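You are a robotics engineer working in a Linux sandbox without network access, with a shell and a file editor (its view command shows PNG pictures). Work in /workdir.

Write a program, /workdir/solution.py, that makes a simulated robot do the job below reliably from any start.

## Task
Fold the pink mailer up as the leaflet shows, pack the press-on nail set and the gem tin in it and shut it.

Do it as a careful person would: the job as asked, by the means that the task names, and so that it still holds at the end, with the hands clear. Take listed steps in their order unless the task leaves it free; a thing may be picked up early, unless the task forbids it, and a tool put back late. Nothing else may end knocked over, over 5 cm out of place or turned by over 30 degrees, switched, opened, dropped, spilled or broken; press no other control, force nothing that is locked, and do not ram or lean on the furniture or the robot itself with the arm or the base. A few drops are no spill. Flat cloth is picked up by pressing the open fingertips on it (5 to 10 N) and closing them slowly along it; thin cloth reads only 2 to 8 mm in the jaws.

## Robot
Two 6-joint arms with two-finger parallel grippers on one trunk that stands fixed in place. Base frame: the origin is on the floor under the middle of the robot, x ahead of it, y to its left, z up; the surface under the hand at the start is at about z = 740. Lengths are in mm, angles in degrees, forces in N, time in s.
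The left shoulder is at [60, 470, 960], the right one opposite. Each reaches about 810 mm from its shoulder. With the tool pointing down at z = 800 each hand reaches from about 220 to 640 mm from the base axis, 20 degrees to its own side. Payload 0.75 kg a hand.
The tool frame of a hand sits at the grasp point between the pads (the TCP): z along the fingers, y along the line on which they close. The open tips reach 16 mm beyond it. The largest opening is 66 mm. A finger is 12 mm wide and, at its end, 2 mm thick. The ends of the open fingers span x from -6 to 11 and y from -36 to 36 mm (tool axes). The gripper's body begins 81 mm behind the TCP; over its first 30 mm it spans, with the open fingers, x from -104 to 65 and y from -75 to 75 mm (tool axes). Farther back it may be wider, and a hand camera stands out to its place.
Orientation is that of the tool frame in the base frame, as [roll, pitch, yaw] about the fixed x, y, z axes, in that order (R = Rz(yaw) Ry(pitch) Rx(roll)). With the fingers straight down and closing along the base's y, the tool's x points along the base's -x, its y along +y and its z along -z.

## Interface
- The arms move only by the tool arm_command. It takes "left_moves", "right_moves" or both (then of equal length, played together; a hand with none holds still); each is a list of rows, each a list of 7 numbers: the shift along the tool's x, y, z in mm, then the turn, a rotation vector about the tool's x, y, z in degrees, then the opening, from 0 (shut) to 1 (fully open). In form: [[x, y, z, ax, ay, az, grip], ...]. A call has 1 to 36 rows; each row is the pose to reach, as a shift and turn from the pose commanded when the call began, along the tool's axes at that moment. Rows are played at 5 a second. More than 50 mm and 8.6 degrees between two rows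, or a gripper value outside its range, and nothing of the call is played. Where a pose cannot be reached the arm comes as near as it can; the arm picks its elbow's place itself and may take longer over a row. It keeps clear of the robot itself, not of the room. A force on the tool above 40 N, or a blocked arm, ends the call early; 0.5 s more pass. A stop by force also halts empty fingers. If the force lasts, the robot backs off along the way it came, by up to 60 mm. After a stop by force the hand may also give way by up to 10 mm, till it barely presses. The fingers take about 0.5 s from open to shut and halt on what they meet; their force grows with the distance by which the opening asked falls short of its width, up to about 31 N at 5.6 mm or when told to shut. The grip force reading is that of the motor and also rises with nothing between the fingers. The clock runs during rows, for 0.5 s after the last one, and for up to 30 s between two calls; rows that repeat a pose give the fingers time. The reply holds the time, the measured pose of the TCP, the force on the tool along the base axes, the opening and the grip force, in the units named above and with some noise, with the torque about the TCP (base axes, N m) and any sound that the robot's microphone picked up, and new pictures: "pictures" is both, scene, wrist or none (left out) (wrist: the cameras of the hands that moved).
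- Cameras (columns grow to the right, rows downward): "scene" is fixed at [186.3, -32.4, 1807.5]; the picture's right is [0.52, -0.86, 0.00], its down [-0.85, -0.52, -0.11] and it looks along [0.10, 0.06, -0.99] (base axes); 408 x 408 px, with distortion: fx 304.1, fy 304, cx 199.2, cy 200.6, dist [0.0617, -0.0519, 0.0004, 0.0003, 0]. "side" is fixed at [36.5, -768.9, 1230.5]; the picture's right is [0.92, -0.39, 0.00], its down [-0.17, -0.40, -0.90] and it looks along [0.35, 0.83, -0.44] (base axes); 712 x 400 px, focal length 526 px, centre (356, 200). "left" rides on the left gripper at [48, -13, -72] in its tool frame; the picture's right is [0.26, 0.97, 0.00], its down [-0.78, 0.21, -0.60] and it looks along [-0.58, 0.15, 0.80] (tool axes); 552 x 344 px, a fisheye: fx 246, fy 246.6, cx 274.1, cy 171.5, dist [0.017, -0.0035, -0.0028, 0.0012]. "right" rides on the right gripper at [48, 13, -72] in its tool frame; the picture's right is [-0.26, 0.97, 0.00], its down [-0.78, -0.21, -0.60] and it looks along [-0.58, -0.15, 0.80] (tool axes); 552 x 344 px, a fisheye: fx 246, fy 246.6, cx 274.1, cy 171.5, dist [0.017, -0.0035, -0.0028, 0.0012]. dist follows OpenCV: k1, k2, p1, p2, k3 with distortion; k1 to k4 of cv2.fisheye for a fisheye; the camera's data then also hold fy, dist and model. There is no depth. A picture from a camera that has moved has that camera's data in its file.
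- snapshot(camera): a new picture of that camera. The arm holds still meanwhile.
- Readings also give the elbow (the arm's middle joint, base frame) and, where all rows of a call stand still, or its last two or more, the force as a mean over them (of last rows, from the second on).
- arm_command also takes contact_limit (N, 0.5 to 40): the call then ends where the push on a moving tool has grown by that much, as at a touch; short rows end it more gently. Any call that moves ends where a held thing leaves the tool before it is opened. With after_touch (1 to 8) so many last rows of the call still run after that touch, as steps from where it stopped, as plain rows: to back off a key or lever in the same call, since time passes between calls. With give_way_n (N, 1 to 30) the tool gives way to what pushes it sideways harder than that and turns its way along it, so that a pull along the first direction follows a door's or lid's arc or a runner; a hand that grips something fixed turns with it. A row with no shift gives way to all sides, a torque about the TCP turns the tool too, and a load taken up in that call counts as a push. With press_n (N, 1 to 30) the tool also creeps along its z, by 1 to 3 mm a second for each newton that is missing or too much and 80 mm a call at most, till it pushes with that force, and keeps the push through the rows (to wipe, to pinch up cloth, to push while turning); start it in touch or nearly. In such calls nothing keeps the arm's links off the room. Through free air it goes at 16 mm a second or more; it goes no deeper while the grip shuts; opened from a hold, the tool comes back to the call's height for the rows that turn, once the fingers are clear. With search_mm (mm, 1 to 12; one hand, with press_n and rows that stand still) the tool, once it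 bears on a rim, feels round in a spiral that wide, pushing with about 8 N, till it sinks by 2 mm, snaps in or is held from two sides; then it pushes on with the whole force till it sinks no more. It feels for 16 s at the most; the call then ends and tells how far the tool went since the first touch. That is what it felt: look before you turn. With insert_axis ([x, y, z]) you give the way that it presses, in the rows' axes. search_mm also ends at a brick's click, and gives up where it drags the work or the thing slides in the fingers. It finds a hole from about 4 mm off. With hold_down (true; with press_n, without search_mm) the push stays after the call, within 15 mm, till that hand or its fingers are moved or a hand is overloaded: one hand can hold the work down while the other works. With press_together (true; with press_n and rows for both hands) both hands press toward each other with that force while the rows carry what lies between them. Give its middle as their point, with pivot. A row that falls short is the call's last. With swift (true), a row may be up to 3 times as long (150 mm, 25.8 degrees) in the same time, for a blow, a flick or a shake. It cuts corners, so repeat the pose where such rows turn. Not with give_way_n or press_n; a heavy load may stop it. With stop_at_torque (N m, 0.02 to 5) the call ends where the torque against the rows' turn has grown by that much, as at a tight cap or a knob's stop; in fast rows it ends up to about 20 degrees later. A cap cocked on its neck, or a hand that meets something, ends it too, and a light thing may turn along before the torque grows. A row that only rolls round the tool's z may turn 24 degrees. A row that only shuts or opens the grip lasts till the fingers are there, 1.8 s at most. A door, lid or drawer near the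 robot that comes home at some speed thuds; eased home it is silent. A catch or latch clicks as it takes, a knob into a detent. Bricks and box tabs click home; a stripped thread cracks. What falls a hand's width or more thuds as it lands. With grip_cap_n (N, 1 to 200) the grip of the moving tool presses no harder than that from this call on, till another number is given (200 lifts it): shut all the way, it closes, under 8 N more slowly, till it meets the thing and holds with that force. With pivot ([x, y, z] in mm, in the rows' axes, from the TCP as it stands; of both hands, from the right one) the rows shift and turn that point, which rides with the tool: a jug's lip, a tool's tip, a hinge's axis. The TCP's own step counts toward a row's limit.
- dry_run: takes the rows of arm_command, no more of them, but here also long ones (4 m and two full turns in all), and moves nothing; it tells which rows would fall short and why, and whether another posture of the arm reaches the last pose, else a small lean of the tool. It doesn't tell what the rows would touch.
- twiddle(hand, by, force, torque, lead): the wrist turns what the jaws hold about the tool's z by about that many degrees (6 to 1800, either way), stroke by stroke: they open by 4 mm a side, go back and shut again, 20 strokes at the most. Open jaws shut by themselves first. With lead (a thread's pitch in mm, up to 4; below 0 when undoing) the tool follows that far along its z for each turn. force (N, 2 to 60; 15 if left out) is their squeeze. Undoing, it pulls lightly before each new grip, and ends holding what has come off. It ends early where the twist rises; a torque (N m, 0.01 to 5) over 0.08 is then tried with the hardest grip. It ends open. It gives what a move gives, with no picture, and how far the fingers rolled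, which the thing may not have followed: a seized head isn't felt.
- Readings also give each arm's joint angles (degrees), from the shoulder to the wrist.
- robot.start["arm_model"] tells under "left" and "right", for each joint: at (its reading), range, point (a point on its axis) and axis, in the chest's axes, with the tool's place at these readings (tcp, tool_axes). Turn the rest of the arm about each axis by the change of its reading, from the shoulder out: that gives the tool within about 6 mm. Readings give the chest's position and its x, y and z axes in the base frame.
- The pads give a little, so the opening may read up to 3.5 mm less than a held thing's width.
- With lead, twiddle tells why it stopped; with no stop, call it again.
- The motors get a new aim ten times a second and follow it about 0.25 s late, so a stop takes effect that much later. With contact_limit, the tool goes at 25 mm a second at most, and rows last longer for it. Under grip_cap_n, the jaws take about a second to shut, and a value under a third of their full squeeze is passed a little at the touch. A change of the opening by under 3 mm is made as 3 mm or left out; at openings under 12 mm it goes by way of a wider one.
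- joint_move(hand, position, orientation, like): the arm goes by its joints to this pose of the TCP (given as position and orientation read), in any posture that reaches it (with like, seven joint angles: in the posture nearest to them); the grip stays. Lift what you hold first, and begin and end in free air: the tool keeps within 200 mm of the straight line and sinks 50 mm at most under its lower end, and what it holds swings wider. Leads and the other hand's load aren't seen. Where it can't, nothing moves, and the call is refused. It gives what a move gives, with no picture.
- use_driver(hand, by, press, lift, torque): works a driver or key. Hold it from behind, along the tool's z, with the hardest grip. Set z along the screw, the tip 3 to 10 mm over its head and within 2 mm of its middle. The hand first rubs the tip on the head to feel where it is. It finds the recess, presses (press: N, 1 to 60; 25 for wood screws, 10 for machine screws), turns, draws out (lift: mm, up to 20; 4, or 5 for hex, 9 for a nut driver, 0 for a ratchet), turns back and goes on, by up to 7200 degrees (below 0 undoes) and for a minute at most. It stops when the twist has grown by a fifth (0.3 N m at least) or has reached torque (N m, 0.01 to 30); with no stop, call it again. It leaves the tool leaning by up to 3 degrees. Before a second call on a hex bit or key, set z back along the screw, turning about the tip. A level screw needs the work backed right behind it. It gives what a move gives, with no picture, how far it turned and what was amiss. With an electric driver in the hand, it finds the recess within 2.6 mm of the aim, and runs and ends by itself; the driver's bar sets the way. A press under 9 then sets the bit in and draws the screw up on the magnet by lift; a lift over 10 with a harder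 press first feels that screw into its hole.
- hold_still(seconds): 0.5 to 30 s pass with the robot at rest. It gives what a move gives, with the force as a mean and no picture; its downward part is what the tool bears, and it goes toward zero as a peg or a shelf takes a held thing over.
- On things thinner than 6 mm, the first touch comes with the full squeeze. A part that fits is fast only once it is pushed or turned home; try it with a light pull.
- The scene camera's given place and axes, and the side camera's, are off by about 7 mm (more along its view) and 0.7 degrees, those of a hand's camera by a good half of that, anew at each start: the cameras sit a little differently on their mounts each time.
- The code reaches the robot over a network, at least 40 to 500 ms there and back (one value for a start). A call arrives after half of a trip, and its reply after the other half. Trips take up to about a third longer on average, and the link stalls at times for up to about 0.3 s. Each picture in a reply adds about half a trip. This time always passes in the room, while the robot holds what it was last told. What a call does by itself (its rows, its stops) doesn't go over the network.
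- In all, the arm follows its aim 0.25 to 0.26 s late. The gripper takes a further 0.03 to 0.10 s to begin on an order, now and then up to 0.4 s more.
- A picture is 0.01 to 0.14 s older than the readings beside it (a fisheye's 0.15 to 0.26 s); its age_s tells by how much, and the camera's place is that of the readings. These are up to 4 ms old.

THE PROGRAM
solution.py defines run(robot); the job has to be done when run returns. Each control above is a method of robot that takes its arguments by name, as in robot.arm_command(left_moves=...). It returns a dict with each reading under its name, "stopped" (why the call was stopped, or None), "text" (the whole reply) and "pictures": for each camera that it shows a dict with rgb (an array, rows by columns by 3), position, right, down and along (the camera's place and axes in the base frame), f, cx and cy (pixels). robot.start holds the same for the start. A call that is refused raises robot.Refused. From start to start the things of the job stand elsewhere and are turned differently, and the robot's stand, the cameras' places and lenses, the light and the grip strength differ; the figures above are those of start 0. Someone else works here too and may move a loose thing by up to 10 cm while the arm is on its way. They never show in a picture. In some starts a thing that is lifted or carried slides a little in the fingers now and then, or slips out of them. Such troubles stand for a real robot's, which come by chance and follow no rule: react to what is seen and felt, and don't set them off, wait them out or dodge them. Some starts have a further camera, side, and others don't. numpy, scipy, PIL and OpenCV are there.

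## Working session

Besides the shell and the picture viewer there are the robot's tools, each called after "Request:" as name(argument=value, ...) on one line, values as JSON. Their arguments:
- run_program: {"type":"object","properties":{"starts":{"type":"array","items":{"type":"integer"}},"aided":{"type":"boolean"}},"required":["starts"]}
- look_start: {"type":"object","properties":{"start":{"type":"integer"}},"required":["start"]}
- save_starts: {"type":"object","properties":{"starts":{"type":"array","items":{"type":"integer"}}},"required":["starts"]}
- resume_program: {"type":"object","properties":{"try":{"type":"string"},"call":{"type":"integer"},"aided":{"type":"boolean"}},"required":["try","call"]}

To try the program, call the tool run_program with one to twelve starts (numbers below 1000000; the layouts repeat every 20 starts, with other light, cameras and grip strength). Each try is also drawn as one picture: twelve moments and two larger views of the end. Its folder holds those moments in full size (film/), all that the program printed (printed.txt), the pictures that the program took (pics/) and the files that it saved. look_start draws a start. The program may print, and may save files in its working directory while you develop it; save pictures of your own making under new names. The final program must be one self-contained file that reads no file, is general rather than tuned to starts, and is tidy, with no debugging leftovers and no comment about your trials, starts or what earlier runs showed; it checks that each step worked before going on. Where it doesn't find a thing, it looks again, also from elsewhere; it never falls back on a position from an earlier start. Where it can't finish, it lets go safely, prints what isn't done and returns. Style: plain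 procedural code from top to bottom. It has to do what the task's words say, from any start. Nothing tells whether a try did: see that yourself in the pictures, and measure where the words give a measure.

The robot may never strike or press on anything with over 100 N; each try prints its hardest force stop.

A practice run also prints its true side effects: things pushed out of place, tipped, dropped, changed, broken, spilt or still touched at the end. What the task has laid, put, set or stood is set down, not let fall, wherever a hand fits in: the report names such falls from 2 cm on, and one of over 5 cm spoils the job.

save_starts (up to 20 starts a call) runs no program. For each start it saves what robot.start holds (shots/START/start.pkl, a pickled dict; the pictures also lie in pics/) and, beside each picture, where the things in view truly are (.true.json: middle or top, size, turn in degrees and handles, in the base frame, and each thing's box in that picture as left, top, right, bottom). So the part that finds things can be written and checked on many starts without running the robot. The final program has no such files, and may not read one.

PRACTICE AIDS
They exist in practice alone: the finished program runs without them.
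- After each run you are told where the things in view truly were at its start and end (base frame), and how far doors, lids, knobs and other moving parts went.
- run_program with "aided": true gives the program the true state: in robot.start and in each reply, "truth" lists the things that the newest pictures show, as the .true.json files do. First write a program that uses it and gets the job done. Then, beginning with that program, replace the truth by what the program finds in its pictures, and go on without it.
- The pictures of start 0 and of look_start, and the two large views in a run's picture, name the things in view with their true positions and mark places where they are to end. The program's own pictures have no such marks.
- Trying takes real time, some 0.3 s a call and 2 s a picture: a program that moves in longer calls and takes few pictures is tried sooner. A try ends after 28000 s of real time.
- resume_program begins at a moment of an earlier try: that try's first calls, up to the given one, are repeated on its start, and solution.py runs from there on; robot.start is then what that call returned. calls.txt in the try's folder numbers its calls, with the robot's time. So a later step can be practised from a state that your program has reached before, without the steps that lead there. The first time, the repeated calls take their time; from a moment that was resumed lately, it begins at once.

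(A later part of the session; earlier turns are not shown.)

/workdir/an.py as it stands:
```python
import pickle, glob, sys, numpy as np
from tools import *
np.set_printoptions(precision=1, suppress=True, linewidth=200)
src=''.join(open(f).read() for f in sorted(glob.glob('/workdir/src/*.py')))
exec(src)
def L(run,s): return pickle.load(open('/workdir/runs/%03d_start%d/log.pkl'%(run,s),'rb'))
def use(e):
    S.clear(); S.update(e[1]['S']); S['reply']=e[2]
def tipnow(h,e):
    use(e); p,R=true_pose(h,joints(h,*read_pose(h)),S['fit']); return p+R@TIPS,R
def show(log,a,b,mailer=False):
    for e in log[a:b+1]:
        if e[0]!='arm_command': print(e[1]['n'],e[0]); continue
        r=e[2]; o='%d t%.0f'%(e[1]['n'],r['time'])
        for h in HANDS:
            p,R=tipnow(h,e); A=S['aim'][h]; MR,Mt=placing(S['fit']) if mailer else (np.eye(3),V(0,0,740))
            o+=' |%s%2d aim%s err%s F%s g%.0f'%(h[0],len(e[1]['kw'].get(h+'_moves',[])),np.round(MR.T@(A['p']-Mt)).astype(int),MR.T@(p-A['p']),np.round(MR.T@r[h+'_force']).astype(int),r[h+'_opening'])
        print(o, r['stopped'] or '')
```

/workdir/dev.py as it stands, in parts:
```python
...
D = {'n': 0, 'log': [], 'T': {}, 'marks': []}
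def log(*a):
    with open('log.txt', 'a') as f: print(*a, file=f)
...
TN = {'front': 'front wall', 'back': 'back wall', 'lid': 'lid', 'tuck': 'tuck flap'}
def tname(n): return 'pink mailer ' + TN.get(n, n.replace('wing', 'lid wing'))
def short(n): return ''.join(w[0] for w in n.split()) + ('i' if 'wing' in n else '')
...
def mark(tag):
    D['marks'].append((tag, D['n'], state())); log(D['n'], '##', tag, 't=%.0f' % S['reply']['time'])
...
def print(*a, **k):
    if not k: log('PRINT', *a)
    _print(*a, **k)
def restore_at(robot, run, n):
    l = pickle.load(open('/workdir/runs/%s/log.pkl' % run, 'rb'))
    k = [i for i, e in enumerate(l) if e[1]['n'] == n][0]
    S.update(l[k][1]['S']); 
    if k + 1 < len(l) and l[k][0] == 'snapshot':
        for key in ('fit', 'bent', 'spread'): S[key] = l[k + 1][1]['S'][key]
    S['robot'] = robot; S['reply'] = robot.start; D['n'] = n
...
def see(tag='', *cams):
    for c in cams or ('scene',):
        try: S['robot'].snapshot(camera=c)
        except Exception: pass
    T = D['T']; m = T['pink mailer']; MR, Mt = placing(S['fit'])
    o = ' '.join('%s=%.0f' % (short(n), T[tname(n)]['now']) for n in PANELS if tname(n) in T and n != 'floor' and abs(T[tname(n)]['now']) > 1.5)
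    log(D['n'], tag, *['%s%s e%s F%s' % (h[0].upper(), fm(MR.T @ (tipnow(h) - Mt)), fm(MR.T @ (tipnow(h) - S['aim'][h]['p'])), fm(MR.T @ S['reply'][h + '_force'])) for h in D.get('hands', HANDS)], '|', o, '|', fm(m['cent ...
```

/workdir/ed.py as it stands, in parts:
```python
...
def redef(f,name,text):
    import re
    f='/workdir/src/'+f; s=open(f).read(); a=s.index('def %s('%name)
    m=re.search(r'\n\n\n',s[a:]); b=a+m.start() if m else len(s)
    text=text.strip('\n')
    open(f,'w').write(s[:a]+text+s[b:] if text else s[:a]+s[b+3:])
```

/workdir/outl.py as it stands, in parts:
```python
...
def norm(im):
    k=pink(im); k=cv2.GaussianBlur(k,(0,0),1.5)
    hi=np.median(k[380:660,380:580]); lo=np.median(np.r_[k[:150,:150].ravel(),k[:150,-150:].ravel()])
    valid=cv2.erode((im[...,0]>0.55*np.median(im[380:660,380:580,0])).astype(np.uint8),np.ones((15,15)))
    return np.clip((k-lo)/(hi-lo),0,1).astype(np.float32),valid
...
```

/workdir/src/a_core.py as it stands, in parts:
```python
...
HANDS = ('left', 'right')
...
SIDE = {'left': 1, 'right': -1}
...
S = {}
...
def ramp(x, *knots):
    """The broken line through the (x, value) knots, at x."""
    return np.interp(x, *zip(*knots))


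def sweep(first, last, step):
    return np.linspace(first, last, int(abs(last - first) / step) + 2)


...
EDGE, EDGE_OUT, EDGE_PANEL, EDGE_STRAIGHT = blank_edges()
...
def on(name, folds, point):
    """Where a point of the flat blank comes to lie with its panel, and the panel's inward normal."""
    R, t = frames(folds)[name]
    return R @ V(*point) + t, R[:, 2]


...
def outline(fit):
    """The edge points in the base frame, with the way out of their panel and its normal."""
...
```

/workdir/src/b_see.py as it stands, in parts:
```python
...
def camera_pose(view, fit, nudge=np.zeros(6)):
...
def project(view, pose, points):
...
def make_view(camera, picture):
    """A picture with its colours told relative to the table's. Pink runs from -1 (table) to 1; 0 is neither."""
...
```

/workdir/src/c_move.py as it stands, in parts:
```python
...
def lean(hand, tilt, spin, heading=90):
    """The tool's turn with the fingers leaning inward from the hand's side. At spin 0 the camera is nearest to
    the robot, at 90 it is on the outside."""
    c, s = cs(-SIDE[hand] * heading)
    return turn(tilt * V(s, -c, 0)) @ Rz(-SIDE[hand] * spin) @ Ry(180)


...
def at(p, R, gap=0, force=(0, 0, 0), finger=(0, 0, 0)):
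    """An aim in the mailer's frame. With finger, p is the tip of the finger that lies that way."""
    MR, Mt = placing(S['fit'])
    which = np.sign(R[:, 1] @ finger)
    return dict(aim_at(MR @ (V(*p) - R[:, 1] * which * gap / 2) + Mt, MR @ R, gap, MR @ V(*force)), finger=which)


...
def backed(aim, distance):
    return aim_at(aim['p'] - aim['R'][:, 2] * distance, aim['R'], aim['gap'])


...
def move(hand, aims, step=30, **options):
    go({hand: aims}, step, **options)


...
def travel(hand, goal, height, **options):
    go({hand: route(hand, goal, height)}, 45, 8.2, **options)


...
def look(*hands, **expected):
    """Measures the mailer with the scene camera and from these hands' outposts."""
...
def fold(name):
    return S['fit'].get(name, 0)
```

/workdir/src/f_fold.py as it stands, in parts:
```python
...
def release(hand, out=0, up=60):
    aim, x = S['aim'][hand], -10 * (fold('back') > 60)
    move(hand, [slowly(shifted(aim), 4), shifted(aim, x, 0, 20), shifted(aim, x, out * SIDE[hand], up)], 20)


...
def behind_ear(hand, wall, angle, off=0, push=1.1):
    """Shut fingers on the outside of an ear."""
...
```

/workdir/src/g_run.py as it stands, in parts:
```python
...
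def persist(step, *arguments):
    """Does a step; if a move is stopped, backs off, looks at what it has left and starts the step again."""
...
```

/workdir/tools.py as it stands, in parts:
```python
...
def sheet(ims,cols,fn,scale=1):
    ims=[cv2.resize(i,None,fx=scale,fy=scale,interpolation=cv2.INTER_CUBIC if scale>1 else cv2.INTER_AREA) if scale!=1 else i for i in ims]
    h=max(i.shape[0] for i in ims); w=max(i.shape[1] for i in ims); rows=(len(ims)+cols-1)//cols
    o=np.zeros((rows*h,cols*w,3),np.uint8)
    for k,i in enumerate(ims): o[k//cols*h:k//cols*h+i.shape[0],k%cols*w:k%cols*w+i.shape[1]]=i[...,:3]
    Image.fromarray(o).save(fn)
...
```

View /workdir/t.png

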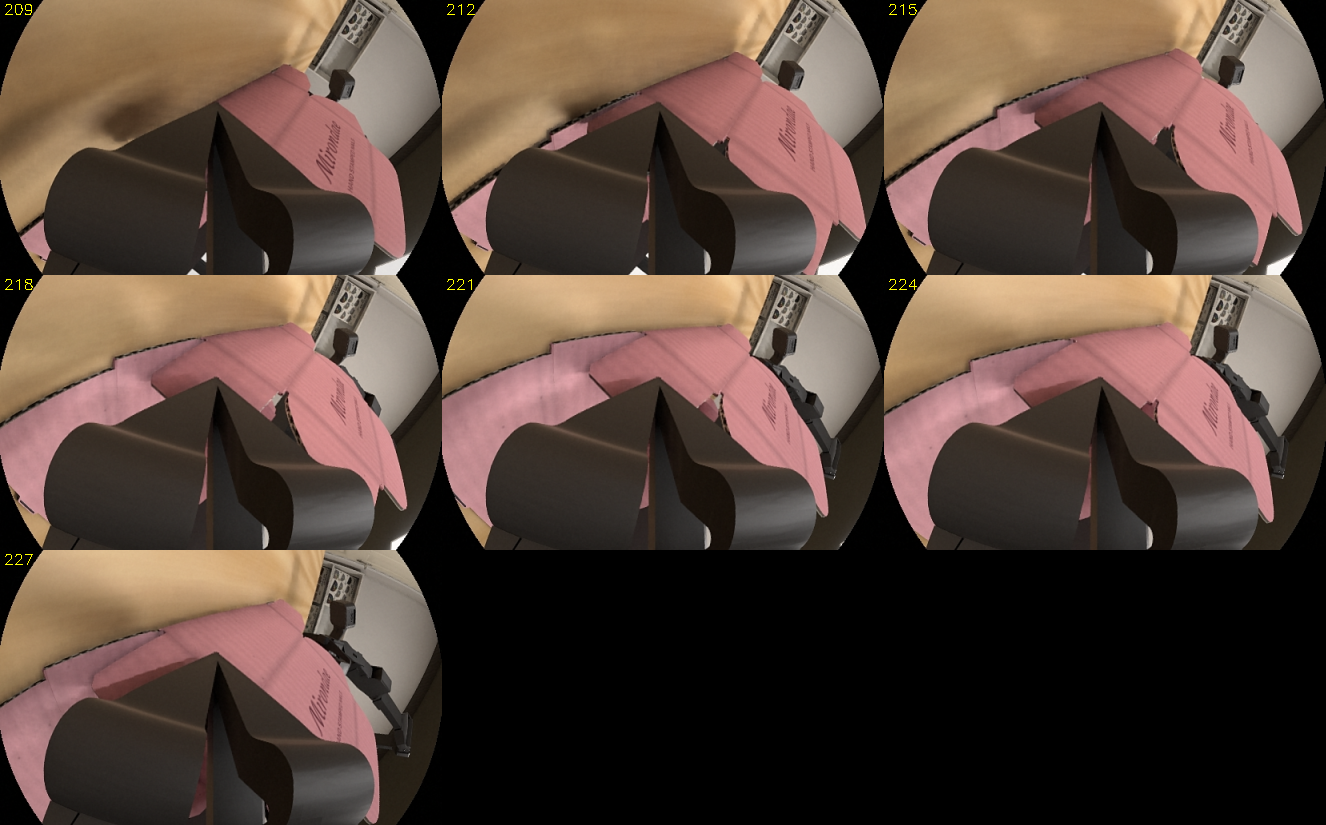

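```bash
cd /workdir && cat > t1.py <<'E'
from an import *
for run,s,a,b in ((54,11,200,230),(38,18,0,500),(37,18,130,145)):
  l=L(run,s); print(run)
  for e in l:
    T={t['name']:t for t in e[2].get('truth') or []}
    n=e[1].get('n')
    if T and n and a<=n<=b and 'scene' in (e[2].get('pictures') or {}):
        print(n,*['%s=%.1f%s'%(k[12:],t['now'],[int(x) for x in t['centre']] if 'wing' in k else '') for k,t in T.items() if 'now' in t and ('back' in k or 'wing' in k or 'outer' in k or 'front' in k)])
E
python3 t1.py | sed 's/left /L/g; s/right /R/g; s/ wall//g; s/lid wing/wi/g; s/ ear/E/g' | cut -c1-220
```

```text
54
208 LbackE=-11.4 Router=-0.1 RfrontE=-15.2 Lwi=-0.2[459, 94, 850] RbackE=-11.4 Louter=0.0 back=83.0 Rwi=-0.0[453, -103, 850]
211 LbackE=2.3 Router=0.1 RfrontE=-15.2 Louter=0.0 Lwi=-0.2[459, 94, 851] RbackE=-11.4 back=83.1 Rwi=-0.0[453, -103, 850]
214 LbackE=10.6 Router=-0.1 RfrontE=-15.2 Louter=0.0 Lwi=-0.2[447, 94, 851] RbackE=-11.4 LfrontE=-15.2 Rwi=-0.0[441, -103, 851]
217 LbackE=17.6 Router=-0.1 Louter=0.0 RfrontE=-15.2 Lwi=-0.2[433, 95, 849] RbackE=-11.4 LfrontE=-15.2 Rwi=-0.0[427, -102, 849]
220 LbackE=17.7 Router=0.8 Louter=-3.3 RfrontE=-15.0 Lwi=-0.2[415, 94, 848] RbackE=-11.4 LfrontE=-15.2 Rwi=-0.0[410, -103, 845]
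223 LbackE=17.5 Router=0.9 Louter=-3.7 RfrontE=-14.9 Lwi=-0.2[400, 96, 848] RbackE=-11.4 LfrontE=-15.2 Rwi=-0.0[405, -100, 844]
226 LbackE=13.1 Router=1.0 Louter=-3.9 RfrontE=-14.6 Lwi=-0.2[378, 97, 844] RbackE=-11.4 back=113.0 Rwi=-0.0[393, -99, 840]
38
148 Louter=-0.0 LfrontE=-38.8 Router=-0.0 RbackE=88.9 LbackE=-32.3 Rwi=0.0[451, -110, 848] RfrontE=-38.7 Lwi=0.0[471, 86, 848]
152 RfrontE=24.2 Louter=-0.0 Router=-0.0 LfrontE=-38.8 LbackE=-32.3 RbackE=88.9 front=91.7 Lwi=0.0[471, 86, 848]
154 RfrontE=103.9 Louter=-0.0 Router=-0.0 RbackE=88.9 LfrontE=-38.8 LbackE=-32.3 front=86.5 Rwi=0.0[451, -110, 848]
156 RfrontE=159.9 Louter=-0.0 front=79.9 LfrontE=-38.8 RbackE=88.9 Router=-0.0 LbackE=-32.3 back=78.3
161 Louter=-0.0 LfrontE=-38.8 LbackE=-32.3 RfrontE=88.8 Router=-0.0 RbackE=88.9 Rwi=0.0[451, -110, 848] Lwi=0.0[471, 86, 848]
165 Router=-0.1 RfrontE=88.8 RbackE=88.9 Lwi=0.0[471, 87, 848] LfrontE=-38.8 Rwi=0.0[451, -109, 848] Louter=0.0 LbackE=-32.2
170 LbackE=25.8 Router=-0.1 Louter=-0.0 RfrontE=88.8 RbackE=88.9 Lwi=-0.5[455, 88, 850] LfrontE=-38.8 Rwi=0.0[434, -108, 851]
172 LbackE=101.4 Router=-0.0 Louter=-0.0 RfrontE=88.8 RbackE=88.9 LfrontE=-38.8 Lwi=-0.5[463, 88, 850] back=84.1
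174 LbackE=156.5 Router=-0.1 RfrontE=88.8 back=69.0 Louter=-0.0 RbackE=88.9 Lwi=-0.5[490, 85, 843] LfrontE=-38.8
179 Router=-0.1 RfrontE=88.8 RbackE=88.9 Louter=-0.0 LbackE=86.4 Lwi=-0.5[490, 85, 843] LfrontE=-38.8 Rwi=0.0[470, -111, 843]
183 LfrontE=17.0 Router=-0.0 RfrontE=88.8 Louter=-0.0 RbackE=88.9 LbackE=86.4 front=91.2 Rwi=0.0[470, -111, 843]
185 LfrontE=103.1 Router=0.4 Louter=-0.0 LbackE=86.4 RfrontE=88.8 RbackE=88.9 front=86.4 back=69.0
187 LfrontE=163.2 Router=-0.1 front=74.2 RfrontE=88.8 Louter=-0.0 RbackE=88.9 LbackE=86.4 back=69.0
192 Router=-0.1 RfrontE=88.8 RbackE=88.9 LfrontE=90.7 Louter=-0.0 LbackE=86.4 Lwi=-0.5[491, 85, 843] Rwi=0.0[470, -111, 843]
37
133 Louter=-0.0 LfrontE=-38.8 LbackE=-32.3 Lwi=0.0[444, 89, 851] Rwi=0.0[424, -107, 851] front=79.9 back=92.6 RbackE=-32.3
139 RbackE=24.4 Louter=-0.0 Router=0.0 LfrontE=-38.8 Rwi=0.0[423, -107, 851] LbackE=-32.3 RfrontE=-38.7 Lwi=0.0[444, 89, 851]
141 RbackE=104.3 Louter=0.1 Router=-0.4 LfrontE=-38.8 RfrontE=-38.7 Rwi=0.0[437, -108, 851] LbackE=-32.3 back=85.6
143 RbackE=160.9 Louter=-0.0 back=78.3 Router=-0.0 LfrontE=-38.8 Rwi=0.0[451, -110, 848] LbackE=-32.3 RfrontE=-38.7
```

```bash
cd /workdir && cat > t1.py <<'E'
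from an import *
l=L(53,11); ims=[]
for n,cam in ((204,'left'),(243,'right')):
    e=[e for e in l if e[1]['n']==n][0]; use(e); v=make_view(cam,e[2]['pictures'][cam])
    g=lambda a,lo,hi: cv2.applyColorMap(np.clip((a-lo)/(hi-lo)*255,0,255).astype(np.uint8),cv2.COLORMAP_TURBO)[...,::-1]
    ims+=[v['rgb'],g(v['red'],-0.1,0.7),g(v['blue'],0.2,0.7)]
l=L(53,5)
for n,cam in ((182,'left'),):
    e=[e for e in l if e[1]['n']==n][0]; use(e); v=make_view(cam,e[2]['pictures'][cam])
    ims+=[v['rgb'],g(v['red'],-0.1,0.7),g(v['blue'],0.2,0.7)]
sheet(ims,3,'t.png',0.85)
E
python3 t1.py
```

```text
(no output)
```

View /workdir/t.png

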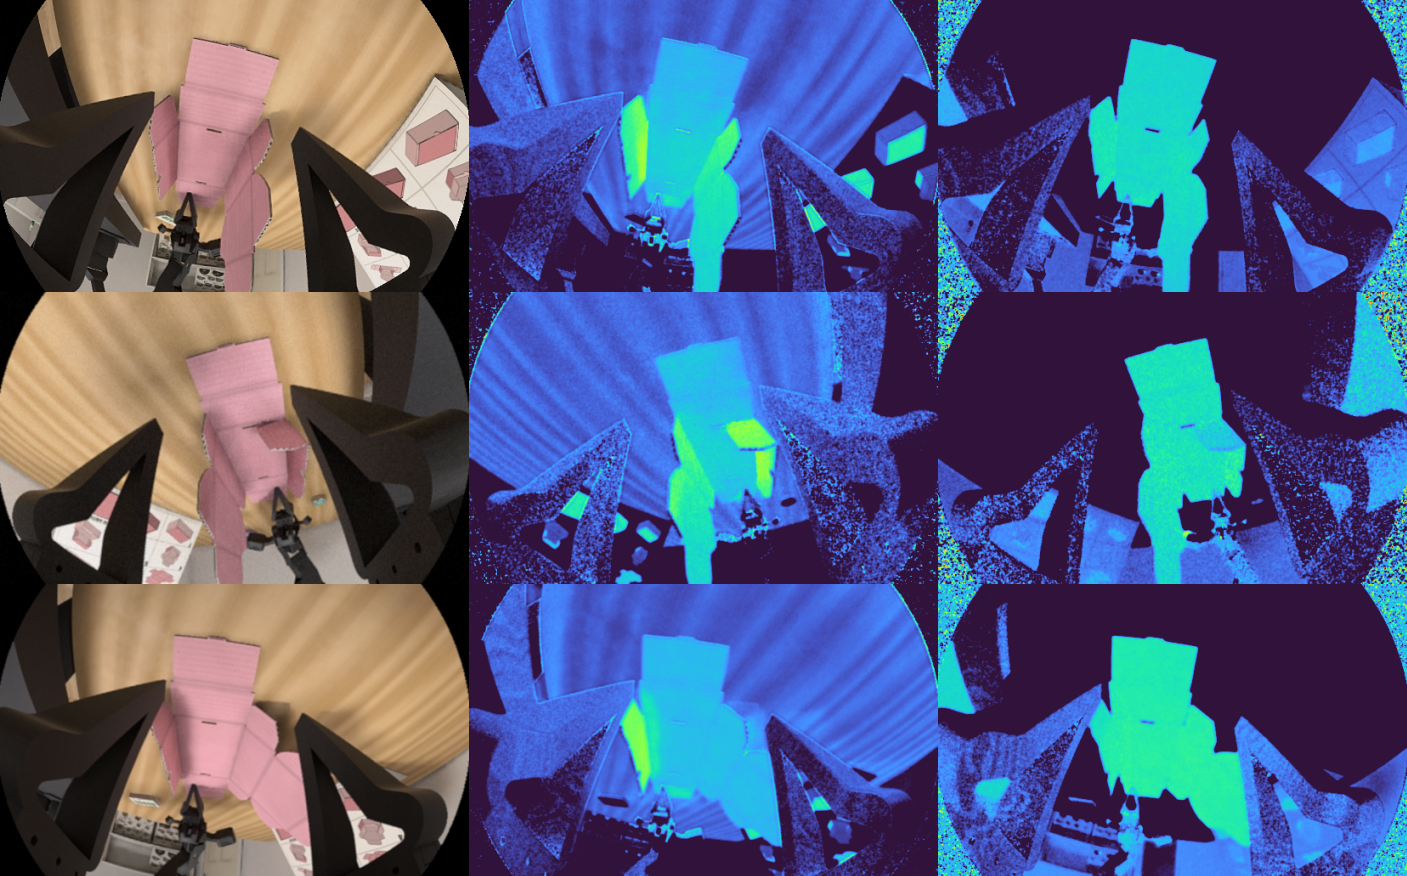

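```bash
cd /workdir && cat ed.py && cat > t1.py <<'E'
from ed import *
redef('f_fold','behind_ear','''def behind_ear(hand, wall, angle, off=0, push=1.1):
    """Shut fingers on the outside of an ear. They start low, or the wall would lean in and jam the ear's corner."""
    way = 1 if wall == 'back' else -1
    heading = 90 + way * ramp(angle, (-40, 8), (0, 6), (60, -4), (165, -18))
    R = lean(hand, ramp(angle, (30, 46), (80, 55)), 90 + 90 * way, heading)
    depth = ramp(angle, (-40, 21), (0, 11), (30, 7), (60, 5), (90, 3), (120, 4), (165, 5)) + off
    point = way * ramp(angle, (30, 65), (70, 78), (110, 78), (150, 72)), 122 * SIDE[hand], -depth
    p, normal = on(f'{hand} {wall} ear', {wall: max(fold(wall), 80), f'{hand} {wall} ear': angle}, point)
    return at((*p[:2], max(p[2], 14)), R, 0, normal * push)
''')
E
python3 t1.py; cat > x2.py <<'E'
def main(robot):
    restore_at(robot,'053_start11',204); hand='left'
    D['hands']=[hand]
    for wall in ('back','front'):
        name=f'left {wall} ear'
        first = max(-40, fold(name) - 3)
        start = behind_ear(hand, wall, first, 8, 0)
        travel(hand, backed(start, 45), 90)
        move(hand, [start], 15); see('start'); last=first
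        for a in (15,35,60,110,165):
            move(hand, [behind_ear(hand, wall, b) for b in sweep(last,a,9)]); see('a%d'%a); last=a
        aims = [behind_ear(hand, wall, angle, push=0) for angle in range(155, 70, -15)]
        move(hand, aims + [backed(aims[-1], 60)])
        look(hand, **{name: 89, wall: 78})
    release('right',60); D['hands']=HANDS
    mark('after'); persist(fold_ears,'right'); see('end')
E
./mk x2.py
```

```text
def sub(f,a,b):
    f='/workdir/src/'+f; s=open(f).read(); assert s.count(a)==1,(f,s.count(a),a); open(f,'w').write(s.replace(a,b))
def redef(f,name,text):
    import re
    f='/workdir/src/'+f; s=open(f).read(); a=s.index('def %s('%name)
    m=re.search(r'\n\n\n',s[a:]); b=a+m.start() if m else len(s)
    text=text.strip('\n')
    open(f,'w').write(s[:a]+text+s[b:] if text else s[:a]+s[b+3:])Traceback (most recent call last):
  File "/workdir/t1.py", line 2, in <module>
    redef('f_fold','behind_ear','''def behind_ear(hand, wall, angle, off=0, push=1.1):
    ~~~~~^^^^^^^^^^^^^^^^^^^^^^^^^^^^^^^^^^^^^^^^^^^^^^^^^^^^^^^^^^^^^^^^^^^^^^^^^^^^^
        """Shut fingers on the outside of an ear. They start low, or the wall would lean in and jam the ear's corner."""
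        ^^^^^^^^^^^^^^^^^^^^^^^^^^^^^^^^^^^^^^^^^^^^^^^^^^^^^^^^^^^^^^^^^^^^^^^^^^^^^^^^^^^^^^^^^^^^^^^^^^^^^^^^^^^^^^^^
    ...<6 lines>...
        return at((*p[:2], max(p[2], 14)), R, 0, normal * push)
        ^^^^^^^^^^^^^^^^^^^^^^^^^^^^^^^^^^^^^^^^^^^^^^^^^^^^^^^
    ''')
    ^^^^
  File "/workdir/ed.py", line 5, in redef
    f='/workdir/src/'+f; s=open(f).read(); a=s.index('def %s('%name)
                           ~~~~^^^
FileNotFoundError: [Errno 2] No such file or directory: '/workdir/src/f_fold'
```

Request:
resume_program(try="053_start11", call=204, aided=true)

```text
start 11: the program ran to its end; ended at 664 s after 61 calls; force stops 0; side effects: none; picture: runs/055_start11/film.png
truly, at the start (base frame, mm): pink mailer middle [355.0, -54.0, 741.0], turned -56.0 degrees; press-on nail set middle [300.0, -265.0, 748.0], turned 140.0 degrees; pink mailer inside top [358.0, -52.0, 743.0], turned -56.0 degrees; gem tin middle [278.0, 295.0, 748.0], turned -71.0 degrees; pink mailer left back ear middle [361.0, 79.0, 741.0], turned to 0.0 degrees (shut 90.0, open 0.0); pink mailer left inner wall middle [252.0, 97.0, 741.0], turned to -0.0 degrees (shut 90.0, open 0.0); pink mailer left wall top middle [270.0, 70.0, 741.0], turned to -0.0 degrees (shut 90.0, open 0.0); pink mailer left outer wall middle [289.0, 43.0, 741.0], turned to -0.0 degrees (shut 90.0, open 0.0); pink mailer left lid wing middle [433.0, 117.0, 741.0], turned to 0.0 degrees (shut 90.0, open 0.0); pink mailer right front ear middle [349.0, -188.0, 741.0], turned to -0.0 degrees (shut 90.0, open 0.0); pink mailer right outer wall middle [421.0, -152.0, 741.0], turned to -0.0 degrees (shut 90.0, open 0.0); pink mailer right wall top middle [440.0, -179.0, 741.0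], turned to -0.0 degrees (shut 90.0, open 0.0); pink mailer right inner wall middle [458.0, -206.0, 741.0], turned to -0.0 degrees (shut 90.0, open 0.0); pink mailer back wall middle [422.0, -9.0, 741.0], turned to -0.0 degrees (shut 90.0, open 0.0); pink mailer left front ear middle [229.0, -10.0, 741.0], turned to -0.0 degrees (shut 90.0, open 0.0); pink mailer front wall middle [288.0, -100.0, 741.0], turned to 0.0 degrees (shut 90.0, open 0.0)
truly, at the end (base frame, mm): pink mailer middle [389.0, -3.0, 742.0], turned -92.0 degrees; press-on nail set middle [317.0, -359.0, 748.0], turned 137.0 degrees; pink mailer inside top [393.0, -3.0, 743.0], turned -92.0 degrees; gem tin middle [278.0, 295.0, 748.0], turned -71.0 degrees; pink mailer left inner wall middle [394.0, 180.0, 743.0], turned to 0.9 degrees (shut 90.0, open 0.0); pink mailer left wall top middle [393.0, 148.0, 742.0], turned to 1.3 degrees (shut 90.0, open 0.0); pink mailer left front ear middle [340.0, 106.0, 770.0], turned to 7.0 degrees (shut 90.0, open 0.0); pink mailer left outer wall middle [392.0, 115.0, 742.0], turned to -0.0 degrees (shut 90.0, open 0.0); pink mailer left back ear middle [445.0, 103.0, 770.0], turned to 3.7 degrees (shut 90.0, open 0.0); pink mailer left lid wing middle [450.0, 94.0, 850.0], turned to 0.6 degrees (shut 90.0, open 0.0); pink mailer right inner wall middle [383.0, -185.0, 743.0], turned to 0.9 degrees (shut 90.0, open 0.0); pink mailer right front ear middle [334.0, -108.0, 770.0], turned to 6.4 degrees (shut 90.0, open 0.0); pink mailer right wall top middle [384.0, -154.0, 742.0], turned to 1.3 degrees (shut 90.0, open 0.0); pink mailer right lid wing middle [444.0, -103.0, 850.0], turned to 1.5 degrees (shut 90.0, open 0.0); pink mailer right outer wall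 middle [385.0, -121.0, 741.0], turned to 0.0 degrees (shut 90.0, open 0.0); pink mailer front wall middle [334.0, -1.0, 771.0], turned to 84.5 degrees (shut 90.0, open 0.0)
truly, parts that move: pink mailer left back ear turns from 90 (shut) to 0 (open) degrees: 0 at the start, -11.4 to 19.8 on the way, 3.7 at the end; pink mailer left inner wall turns from 90 (shut) to 0 (open) degrees: -0 at the start, -0 to 1.3 on the way, 0.9 at the end; pink mailer left wall top turns from 90 (shut) to 0 (open) degrees: -0 at the start, -0.6 to 3.6 on the way, 1.3 at the end; pink mailer left outer wall turns from 90 (shut) to 0 (open) degrees: -0 at the start, -6.4 to 0.6 on the way, -0 at the end; pink mailer left lid wing turns from 90 (shut) to 0 (open) degrees: 0 at the start, -0.2 to 2.7 on the way, 0.6 at the end; pink mailer right front ear turns from 90 (shut) to 0 (open) degrees: -0 at the start, -15.2 to 9.7 on the way, 6.4 at the end; pink mailer right outer wall turns from 90 (shut) to 0 (open) degrees: -0 at the start, -3.4 to 5.2 on the way, 0 at the end; pink mailer right wall top turns from 90 (shut) to 0 (open) degrees: -0 at the start, -0.1 to 1.3 on the way, 1.3 at the end
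```

```bash
cd /workdir && sed -i "s|f='/workdir/src/'+f;|f='/workdir/src/'+f.replace('.py','')+'.py';|" ed.py && cat runs/055_start11/log.txt | cut -c1-170; python3 t1.py && ./mk x2.py && grep -c "start low" solution.py
```

```text
208 start L(90 99 27) e(-2 -4 1) F(-11 5 5) | f=68 b=83 lbe=-11 rfe=-15 rbe=-11 | (395 -3 742) -2.0 
210 a15 L(57 112 29) e(-3 -4 -0) F(11 -4 -7) | f=68 b=83 lfe=-15 lbe=11 rfe=-15 rbe=-11 | (395 -3 742) -2.0 
212 a35 L(45 116 32) e(1 -1 1) F(10 -3 -6) | f=68 b=83 lfe=-15 lbe=20 rfe=-15 rbe=-11 | (395 -3 742) -2.0 
214 a60 L(31 110 35) e(5 1 2) F(10 -2 -6) | f=68 b=83 lfe=-15 lbe=20 low=-3 rfe=-15 rbe=-11 | (387 -1 743) 1.0 1
216 a110 L(26 83 37) e(8 6 3) F(4 3 -2) | f=68 b=113 lfe=-15 lbe=16 low=-5 rfe=-14 rbe=-11 row=2 | (379 1 744) 4.0 2
218 a165 L(49 61 31) e(9 10 0) F(-5 10 5) | f=68 b=113 l=4 lfe=-15 lbe=19 low=-6 lwi=3 rfe=-14 rbe=-11 row=5 | (379 0 750) 4.0 5
223 see sl (369 3 8)e(-1.5 1.5 -0.1) b=83/85 lbe=89/4 d0.03
226 start L(-98 105 29) e(-0 -1 3) F(-1 5 5) | f=84 b=85 l=4 lfe=-15 lbe=4 rfe=-14 rbe=-11 | (370 2 742) 8.0 
228 a15 L(-60 118 32) e(0 -1 4) F(-5 4 5) | f=86 b=85 l=4 lfe=11 lbe=4 rfe=-14 rbe=-11 | (370 2 742) 8.0 
230 a35 L(-45 117 34) e(-2 -1 3) F(-7 5 4) | f=86 b=85 l=4 lfe=23 lbe=4 rfe=-14 rbe=-11 | (370 2 742) 8.0 
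232 a60 L(-32 107 36) e(-4 -2 2) F(-8 6 5) | f=98 b=85 l=4 lfe=27 lbe=4 rfe=-14 rbe=-11 | (377 1 742) 6.0 
234 a110 L(-24 76 36) e(-4 -1 2) F(-6 7 5) | f=107 b=85 l=4 lfe=14 lbe=4 low=-2 rfe=-14 rbe=-11 | (389 -1 742) 1.0 1
236 a165 L(-45 49 33) e(-5 -2 2) F(-6 8 4) | f=106 b=84 l=4 lfe=13 lbe=4 low=-2 rfe=-14 rbe=-11 | (389 -2 742) 1.0 
240 see sl (389 -0 0)e(-2.4 1.8 0.4) f=84/84 lfe=89/7 lbe=89/4 d0.01
241 ## after t=592
241 ## fold_ears right t=592
246 see sr (390 -0 0)e(-1.4 1.7 0.4) lfe=89/7 lbe=89/4 d0.01
255 see sr (363 -6 -10)e(-1.0 1.1 -0.3) b=84/85 lfe=89/7 lbe=89/4 rbe=89/3 d0.06
257 SHORT right hand  row 3 (row 3: the arm would meet the robot's body; short by 5.0 mm and 
263 see sr (386 -1 -1)e(-3.2 1.6 0.6) f=79/84 lfe=89/7 lbe=89/4 rfe=89/6 rbe=89/3 d0.01
265 end L(-34 195 65) e(-1 -2 1) F(7 -4 -5) R(-63 -244 131) e(-4 -2 -4) F(5 4 -0) | f=84 b=84 l=4 lfe=7 lbe=4 rfe=6 rbe=3 | (389 -3 742) -2.0 
1
```

Request:
resume_program(try="053_start11", call=204, aided=true)

```text
start 11: the program ran to its end; ended at 663 s after 60 calls; force stops 0; side effects: none; picture: runs/056_start11/film.png
truly, at the start (base frame, mm): pink mailer middle [355.0, -54.0, 741.0], turned -56.0 degrees; press-on nail set middle [300.0, -265.0, 748.0], turned 140.0 degrees; pink mailer inside top [358.0, -52.0, 743.0], turned -56.0 degrees; gem tin middle [278.0, 295.0, 748.0], turned -71.0 degrees; pink mailer left back ear middle [361.0, 79.0, 741.0], turned to 0.0 degrees (shut 90.0, open 0.0); pink mailer left inner wall middle [252.0, 97.0, 741.0], turned to -0.0 degrees (shut 90.0, open 0.0); pink mailer left wall top middle [270.0, 70.0, 741.0], turned to -0.0 degrees (shut 90.0, open 0.0); pink mailer left outer wall middle [289.0, 43.0, 741.0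], turned to -0.0 degrees (shut 90.0, open 0.0); pink mailer left lid wing middle [433.0, 117.0, 741.0], turned to 0.0 degrees (shut 90.0, open 0.0); pink mailer right front ear middle [349.0, -188.0, 741.0], turned to -0.0 degrees (shut 90.0, open 0.0); pink mailer right outer wall middle [421.0, -152.0, 741.0], turned to -0.0 degrees (shut 90.0, open 0.0); pink mailer right wall top middle [440.0, -179.0, 741.0], turned to -0.0 degrees (shut 90.0, open 0.0); pink mailer right inner wall middle [458.0, -206.0, 741.0], turned to -0.0 degrees (shut 90.0, open 0.0); pink mailer back wall middle [422.0, -9.0, 741.0], turned to -0.0 degrees (shut 90.0, open 0.0); pink mailer left front ear middle [229.0, -10.0, 741.0], turned to -0.0 degrees (shut 90.0, open 0.0); pink mailer front wall middle [288.0, -100.0, 741.0], turned to 0.0 degrees (shut 90.0, open 0.0)
truly, at the end (base frame, mm): pink mailer middle [396.0, -3.0, 741.0], turned -92.0 degrees; press-on nail set middle [317.0, -359.0, 748.0], turned 137.0 degrees; pink mailer inside top [400.0, -3.0, 743.0], turned -92.0 degrees; gem tin middle [278.0, 295.0, 748.0], turned -71.0 degrees; pink mailer left inner wall middle [401.0, 180.0, 742.0], turned to 0.0 degrees (shut 90.0, open 0.0); pink mailer left wall top middle [400.0, 148.0, 742.0], turned to 0.5 degrees (shut 90.0, open 0.0); pink mailer left outer wall middle [399.0, 115.0, 741.0], turned to -0.0 degrees (shut 90.0, open 0.0); pink mailer left front ear middle [359.0, 87.0, 775.0], turned to 80.8 degrees (shut 90.0, open 0.0); pink mailer left back ear middle [438.0, 85.0, 775.0], turned to 78.6 degrees (shut 90.0, open 0.0); pink mailer left lid wing middle [483.0, 93.0, 846.0], turned to -0.2 degrees (shut 90.0, open 0.0); pink mailer right inner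 wall middle [390.0, -186.0, 742.0], turned to 0.0 degrees (shut 90.0, open 0.0); pink mailer right lid wing middle [477.0, -104.0, 846.0], turned to -0.0 degrees (shut 90.0, open 0.0); pink mailer right wall top middle [391.0, -154.0, 742.0], turned to 0.5 degrees (shut 90.0, open 0.0); pink mailer right outer wall middle [392.0, -121.0, 742.0], turned to 0.0 degrees (shut 90.0, open 0.0); pink mailer right front ear middle [354.0, -91.0, 775.0], turned to 79.6 degrees (shut 90.0, open 0.0); pink mailer right back ear middle [433.0, -93.0, 775.0], turned to 79.5 degrees (shut 90.0, open 0.0)
truly, parts that move: pink mailer left back ear turns from 90 (shut) to 0 (open) degrees: 0 at the start, -11.4 to 154.5 on the way, 78.6 at the end; pink mailer left inner wall turns from 90 (shut) to 0 (open) degrees: -0 at the start, -0 to -0 on the way, 0 at the end; pink mailer left wall top turns from 90 (shut) to 0 (open) degrees: -0 at the start, -0.1 to 0.5 on the way, 0.5 at the end; pink mailer left outer wall turns from 90 (shut) to 0 (open) degrees: -0 at the start, -0.1 to 0.2 on the way, -0 at the end; pink mailer left lid wing turns from 90 (shut) to 0 (open) degrees: 0 at the start, -0.2 to 0 on the way, -0.2 at the end; pink mailer right front ear turns from 90 (shut) to 0 (open) degrees: -0 at the start, -15.2 to 156.5 on the way, 79.6 at the end; pink mailer right outer wall turns from 90 (shut) to 0 (open) degrees: -0 at the start, -0.1 to 2.2 on the way, 0 at the end; pink mailer right wall top turns from 90 (shut) to 0 (open) degrees: -0 at the start, -0 to 0.5 on the way, 0.5 at the end
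```

```bash
cd /workdir && cat runs/056_start11/log.txt | cut -c1-170
```

```text
208 start L(85 112 15) e(-1 -3 1) F(-8 4 5) | f=68 b=83 lbe=-11 rfe=-15 rbe=-11 | (395 -3 742) -2.0 
210 a15 L(51 120 13) e(-3 -3 -1) F(11 -5 -7) | f=68 b=83 lfe=-15 lbe=19 rfe=-15 rbe=-11 | (395 -3 742) -2.0 
212 a35 L(39 119 18) e(-0 -1 -1) F(11 -3 -7) | f=68 b=83 lfe=-15 lbe=33 rfe=-15 rbe=-11 | (395 -3 742) -2.0 
214 a60 L(25 108 28) e(-1 -1 -0) F(9 -2 -7) | f=68 b=89 lfe=-15 lbe=58 rfe=-15 rbe=-11 | (395 -3 742) -2.0 
216 a110 L(17 77 33) e(-2 -0 1) F(0 2 -2) | f=68 b=80 lfe=-15 lbe=103 rfe=-15 rbe=-11 | (395 -3 742) -2.0 
218 a165 L(39 51 25) e(1 -0 1) F(-6 6 6) | f=68 b=71 l=4 lfe=-15 lbe=154 rfe=-15 rbe=-11 | (395 -3 742) -2.0 
223 see sl (392 -1 -2)e(-3.1 1.9 0.4) b=70/71 lbe=87/79 d0.01
226 start L(-89 114 17) e(-1 1 3) F(-4 5 5) | f=70 b=71 l=4 lfe=-15 lbe=79 rfe=-15 rbe=-11 | (395 -3 742) -2.0 
228 a15 L(-54 125 17) e(1 1 3) F(-7 5 4) | f=82 b=71 l=4 lfe=14 lbe=79 rfe=-15 rbe=-11 | (395 -3 742) -2.0 
230 a35 L(-41 119 20) e(-1 -1 1) F(-7 4 4) | f=84 b=71 l=4 lfe=30 lbe=79 rfe=-15 rbe=-11 | (395 -3 742) -2.0 
232 a60 L(-29 108 30) e(-2 -1 1) F(-7 4 5) | f=84 b=71 l=4 lfe=53 lbe=79 rfe=-15 rbe=-11 row=2 | (395 -3 745) -2.0 2
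234 a110 L(-22 76 35) e(-2 -1 1) F(-8 6 5) | f=78 b=71 l=4 lfe=105 lbe=79 rfe=-15 rbe=-11 | (395 -3 742) -2.0 
236 a165 L(-40 52 26) e(-0 1 1) F(-6 6 4) | f=71 b=71 l=4 lfe=156 lbe=79 rfe=-15 rbe=-11 | (395 -3 742) -2.0 
240 see sl (392 -0 -2)e(-3.3 2.7 0.4) f=72/71 lfe=89/81 lbe=87/79 d0.01
241 ## after t=592
241 ## fold_ears right t=592
246 see sr (392 -1 -1)e(-2.5 1.3 0.6) lfe=89/81 lbe=86/79 d0.00
255 see sr (393 -1 -1)e(-1.9 1.3 0.7) b=69/70 lfe=88/81 lbe=86/79 rbe=89/80 d0.00
262 see sr (393 -1 -1)e(-2.3 2.1 0.7) f=73/72 lfe=88/81 lbe=86/79 rfe=89/80 rbe=89/80 d0.00
264 end L(-34 194 67) e(-1 -2 3) F(6 -4 -6) R(-1 -240 135) e(-2 -0 -0) F(7 4 -2) | f=72 b=71 l=4 lfe=81 lbe=79 rfe=80 rbe=80 | (396 -3 741) -2.0 
```

```bash
cd /workdir && cat > t1.py <<'E'
from an import *
import time
def painted(view, fit):
    pose=camera_pose(view,fit); points=outline(fit)[0]
    corners=np.round(project(view,pose,points)*16).astype(np.int32)
    near=2*points[:,2]-np.linalg.norm(points-pose[1],axis=1)
    labels=np.zeros(view['pink'].shape,np.uint8)
    for number in np.argsort(np.bincount(EDGE_PANEL,near)/np.bincount(EDGE_PANEL)):
        cv2.fillPoly(labels,[corners[EDGE_PANEL==number]],int(number)+1,shift=4)
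    return labels
def merit(view,fit):
    labels=painted(view,fit); inside=labels>0
    pink=view['pink'][inside]; card=pink>0.3; k=labels[inside][card]
    cost=0
    for image,scale in ((np.log(view['light'][inside][card]),0.12),(view['red'][inside][card],0.08)):
        cost=cost+((image-(np.bincount(k,image)/(np.bincount(k)+1e-9))[k])/scale)**2
    return pink.sum(), np.sum(cost/(1+cost))
import matplotlib; matplotlib.use('Agg'); import matplotlib.pyplot as P
cases=[(56,11,223,'left','left back ear',79),(56,11,223,'left','left front ear',-15),(56,11,240,'left','left front ear',81),(56,11,255,'right','right back ear',80),(56,11,262,'right','right front ear',80),(55,11,223,'left','left back ear',4),(55,11,240,'left','left front ear',7),(53,11,243,'right','right front ear',81)]
fig,ax=P.subplots(2,4,figsize=(16,7))
for a,(run,s,n,cam,name,tr) in zip(ax.flat,cases):
    l=L(run,s); i=[i for i,e in enumerate(l) if e[1]['n']==n][0]; use(l[i+1])
    vs=[make_view('scene',l[i-1][2]['pictures']['scene']),make_view(cam,l[i][2]['pictures'][cam])]
    A=range(-60,125,4); t=time.time()
    for v,c in zip(vs,'br'):
        m=np.array([merit(v,{**S['fit'],name:x}) for x in A]); m-=m[20]
        a.plot(A,m[:,0],c+':'); a.plot(A,-m[:,1],c+'--'); a.plot(A,m[:,0]-m[:,1],c)
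    a.axvline(tr); a.set_title('%d %d %s %.2fs'%(run,n,name,time.time()-t))
P.tight_layout(); P.savefig('t.png',dpi=80)
E
python3 t1.py
```

```text
Traceback (most recent call last):
  File "/workdir/t1.py", line 18, in <module>
    import matplotlib; matplotlib.use('Agg'); import matplotlib.pyplot as P
    ^^^^^^^^^^^^^^^^^
ModuleNotFoundError: No module named 'matplotlib'
```

View /workdir/t.png

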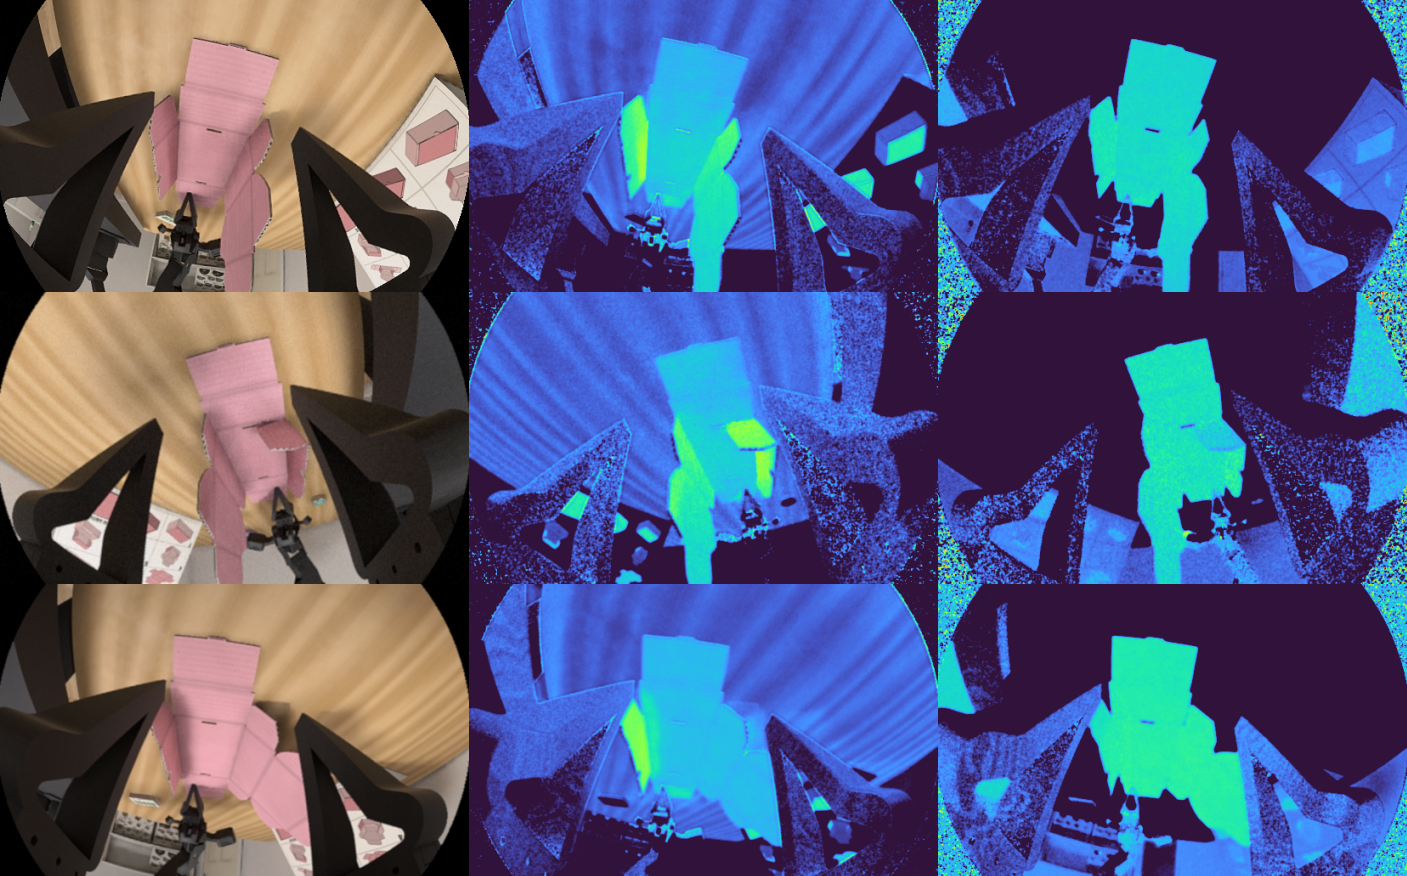

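```bash
cd /workdir && python3 - <<'E'
s=open('t1.py').read()
s=s[:s.index('import matplotlib')]+'''
cases=[(56,11,223,'left','left back ear',79),(56,11,223,'left','left front ear',-15),(56,11,240,'left','left front ear',81),(56,11,255,'right','right back ear',80),(56,11,262,'right','right front ear',80),(55,11,223,'left','left back ear',4),(55,11,240,'left','left front ear',7),(53,11,243,'right','right front ear',81)]
A=range(-30,125,8); print('      ',' '.join('%4d'%a for a in A))
for (run,s,n,cam,name,tr) in cases:
    l=L(run,s); i=[i for i,e in enumerate(l) if e[1]['n']==n][0]; use(l[i+1])
    vs=[make_view('scene',l[i-1][2]['pictures']['scene']),make_view(cam,l[i][2]['pictures'][cam])]
    t=time.time()
    m=sum(np.array([merit(v,{**S['fit'],name:x}) for x in A]) for v in vs); m-=m[-1]
    print(name,tr,'best',A[(m[:,0]-m[:,1]).argmax()],'%.2fs'%(time.time()-t))
    print('  pink',' '.join('%4d'%x for x in m[:,0])); print('  even',' '.join('%4d'%-x for x in m[:,1]))
'''
open('t1.py','w').write(s)
E
python3 t1.py
```

```text
        -30  -22  -14   -6    2   10   18   26   34   42   50   58   66   74   82   90   98  106  114  122
left back ear 79 best 74 0.05s
  pink -1394 -1322 -1185 -1031 -788 -537 -280  -80  -19   -8    0    4   10   14   16   16   11    3    0    0
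  even -939 -940 -938 -937 -948 -936 -883 -881 -766 -403  -73  239  607  895  792  504  290  140   41    0
left front ear -15 best -14 0.05s
  pink  813  896  998  869  640  414  195    2    0    0    0    0    0    0    0    0    0    0    0    0
  even   17  -13  -50   67  180  251  289  334  314  224  144   76   23  -13  -44  -63  -67  -63  -41    0
left front ear 81 best 82 0.04s
  pink -1036 -1024 -963 -827 -599 -348 -132    0    0    0    0    0    0    0    0    0    0    0    0    0
  even -840 -840 -840 -840 -843 -848 -825 -834 -582 -334 -107  109  416  744  843  638  375  195   76    0
right back ear 80 best 74 0.04s
  pink -1403 -1318 -1216 -1068 -835 -575 -322 -125  -49  -34  -27  -16   -9   -3    0    0    0    0    0    0
  even -516 -516 -516 -514 -539 -589 -587 -557 -476 -242   27  303  480  574  387  209  111   42   26    0
right front ear 80 best 74 0.04s
  pink -484 -477 -513 -533 -452 -261  -45    0    0    0    0    0    0    0    0    0    0    0    0    0
  even -157 -157 -157 -157 -163 -202 -195 -158 -139  -55   93  293  466  550  439  268  146   60   28    0
left back ear 4 best 26 0.04s
  pink -836 -652 -437 -210   28   49   49   43   35   30   27   20   17   12    9    6    5    1    0    0
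  even   31   30   28   27   63  132  189  197  146   78   42   26   31   43   46   46   30   10    0    0
left front ear 7 best 26 0.04s
  pink -795 -609 -402 -147    0    0    0    0    0    0    0    0    0    0    0    0    0    0    0    0
  even  -86  -84  -77  -77  -21   91  300  352  192   63    4  -38  -61  -78  -78  -81  -70  -52  -34    0
right front ear 81 best 74 0.04s
  pink -474 -483 -528 -546 -461 -246  -31    0    0    0    0    0    0    0    0    0    0    0    0    0
  even -193 -193 -193 -193 -208 -257 -249 -207 -174  -69  104  304  454  527  420  270  167   99   36    0
```

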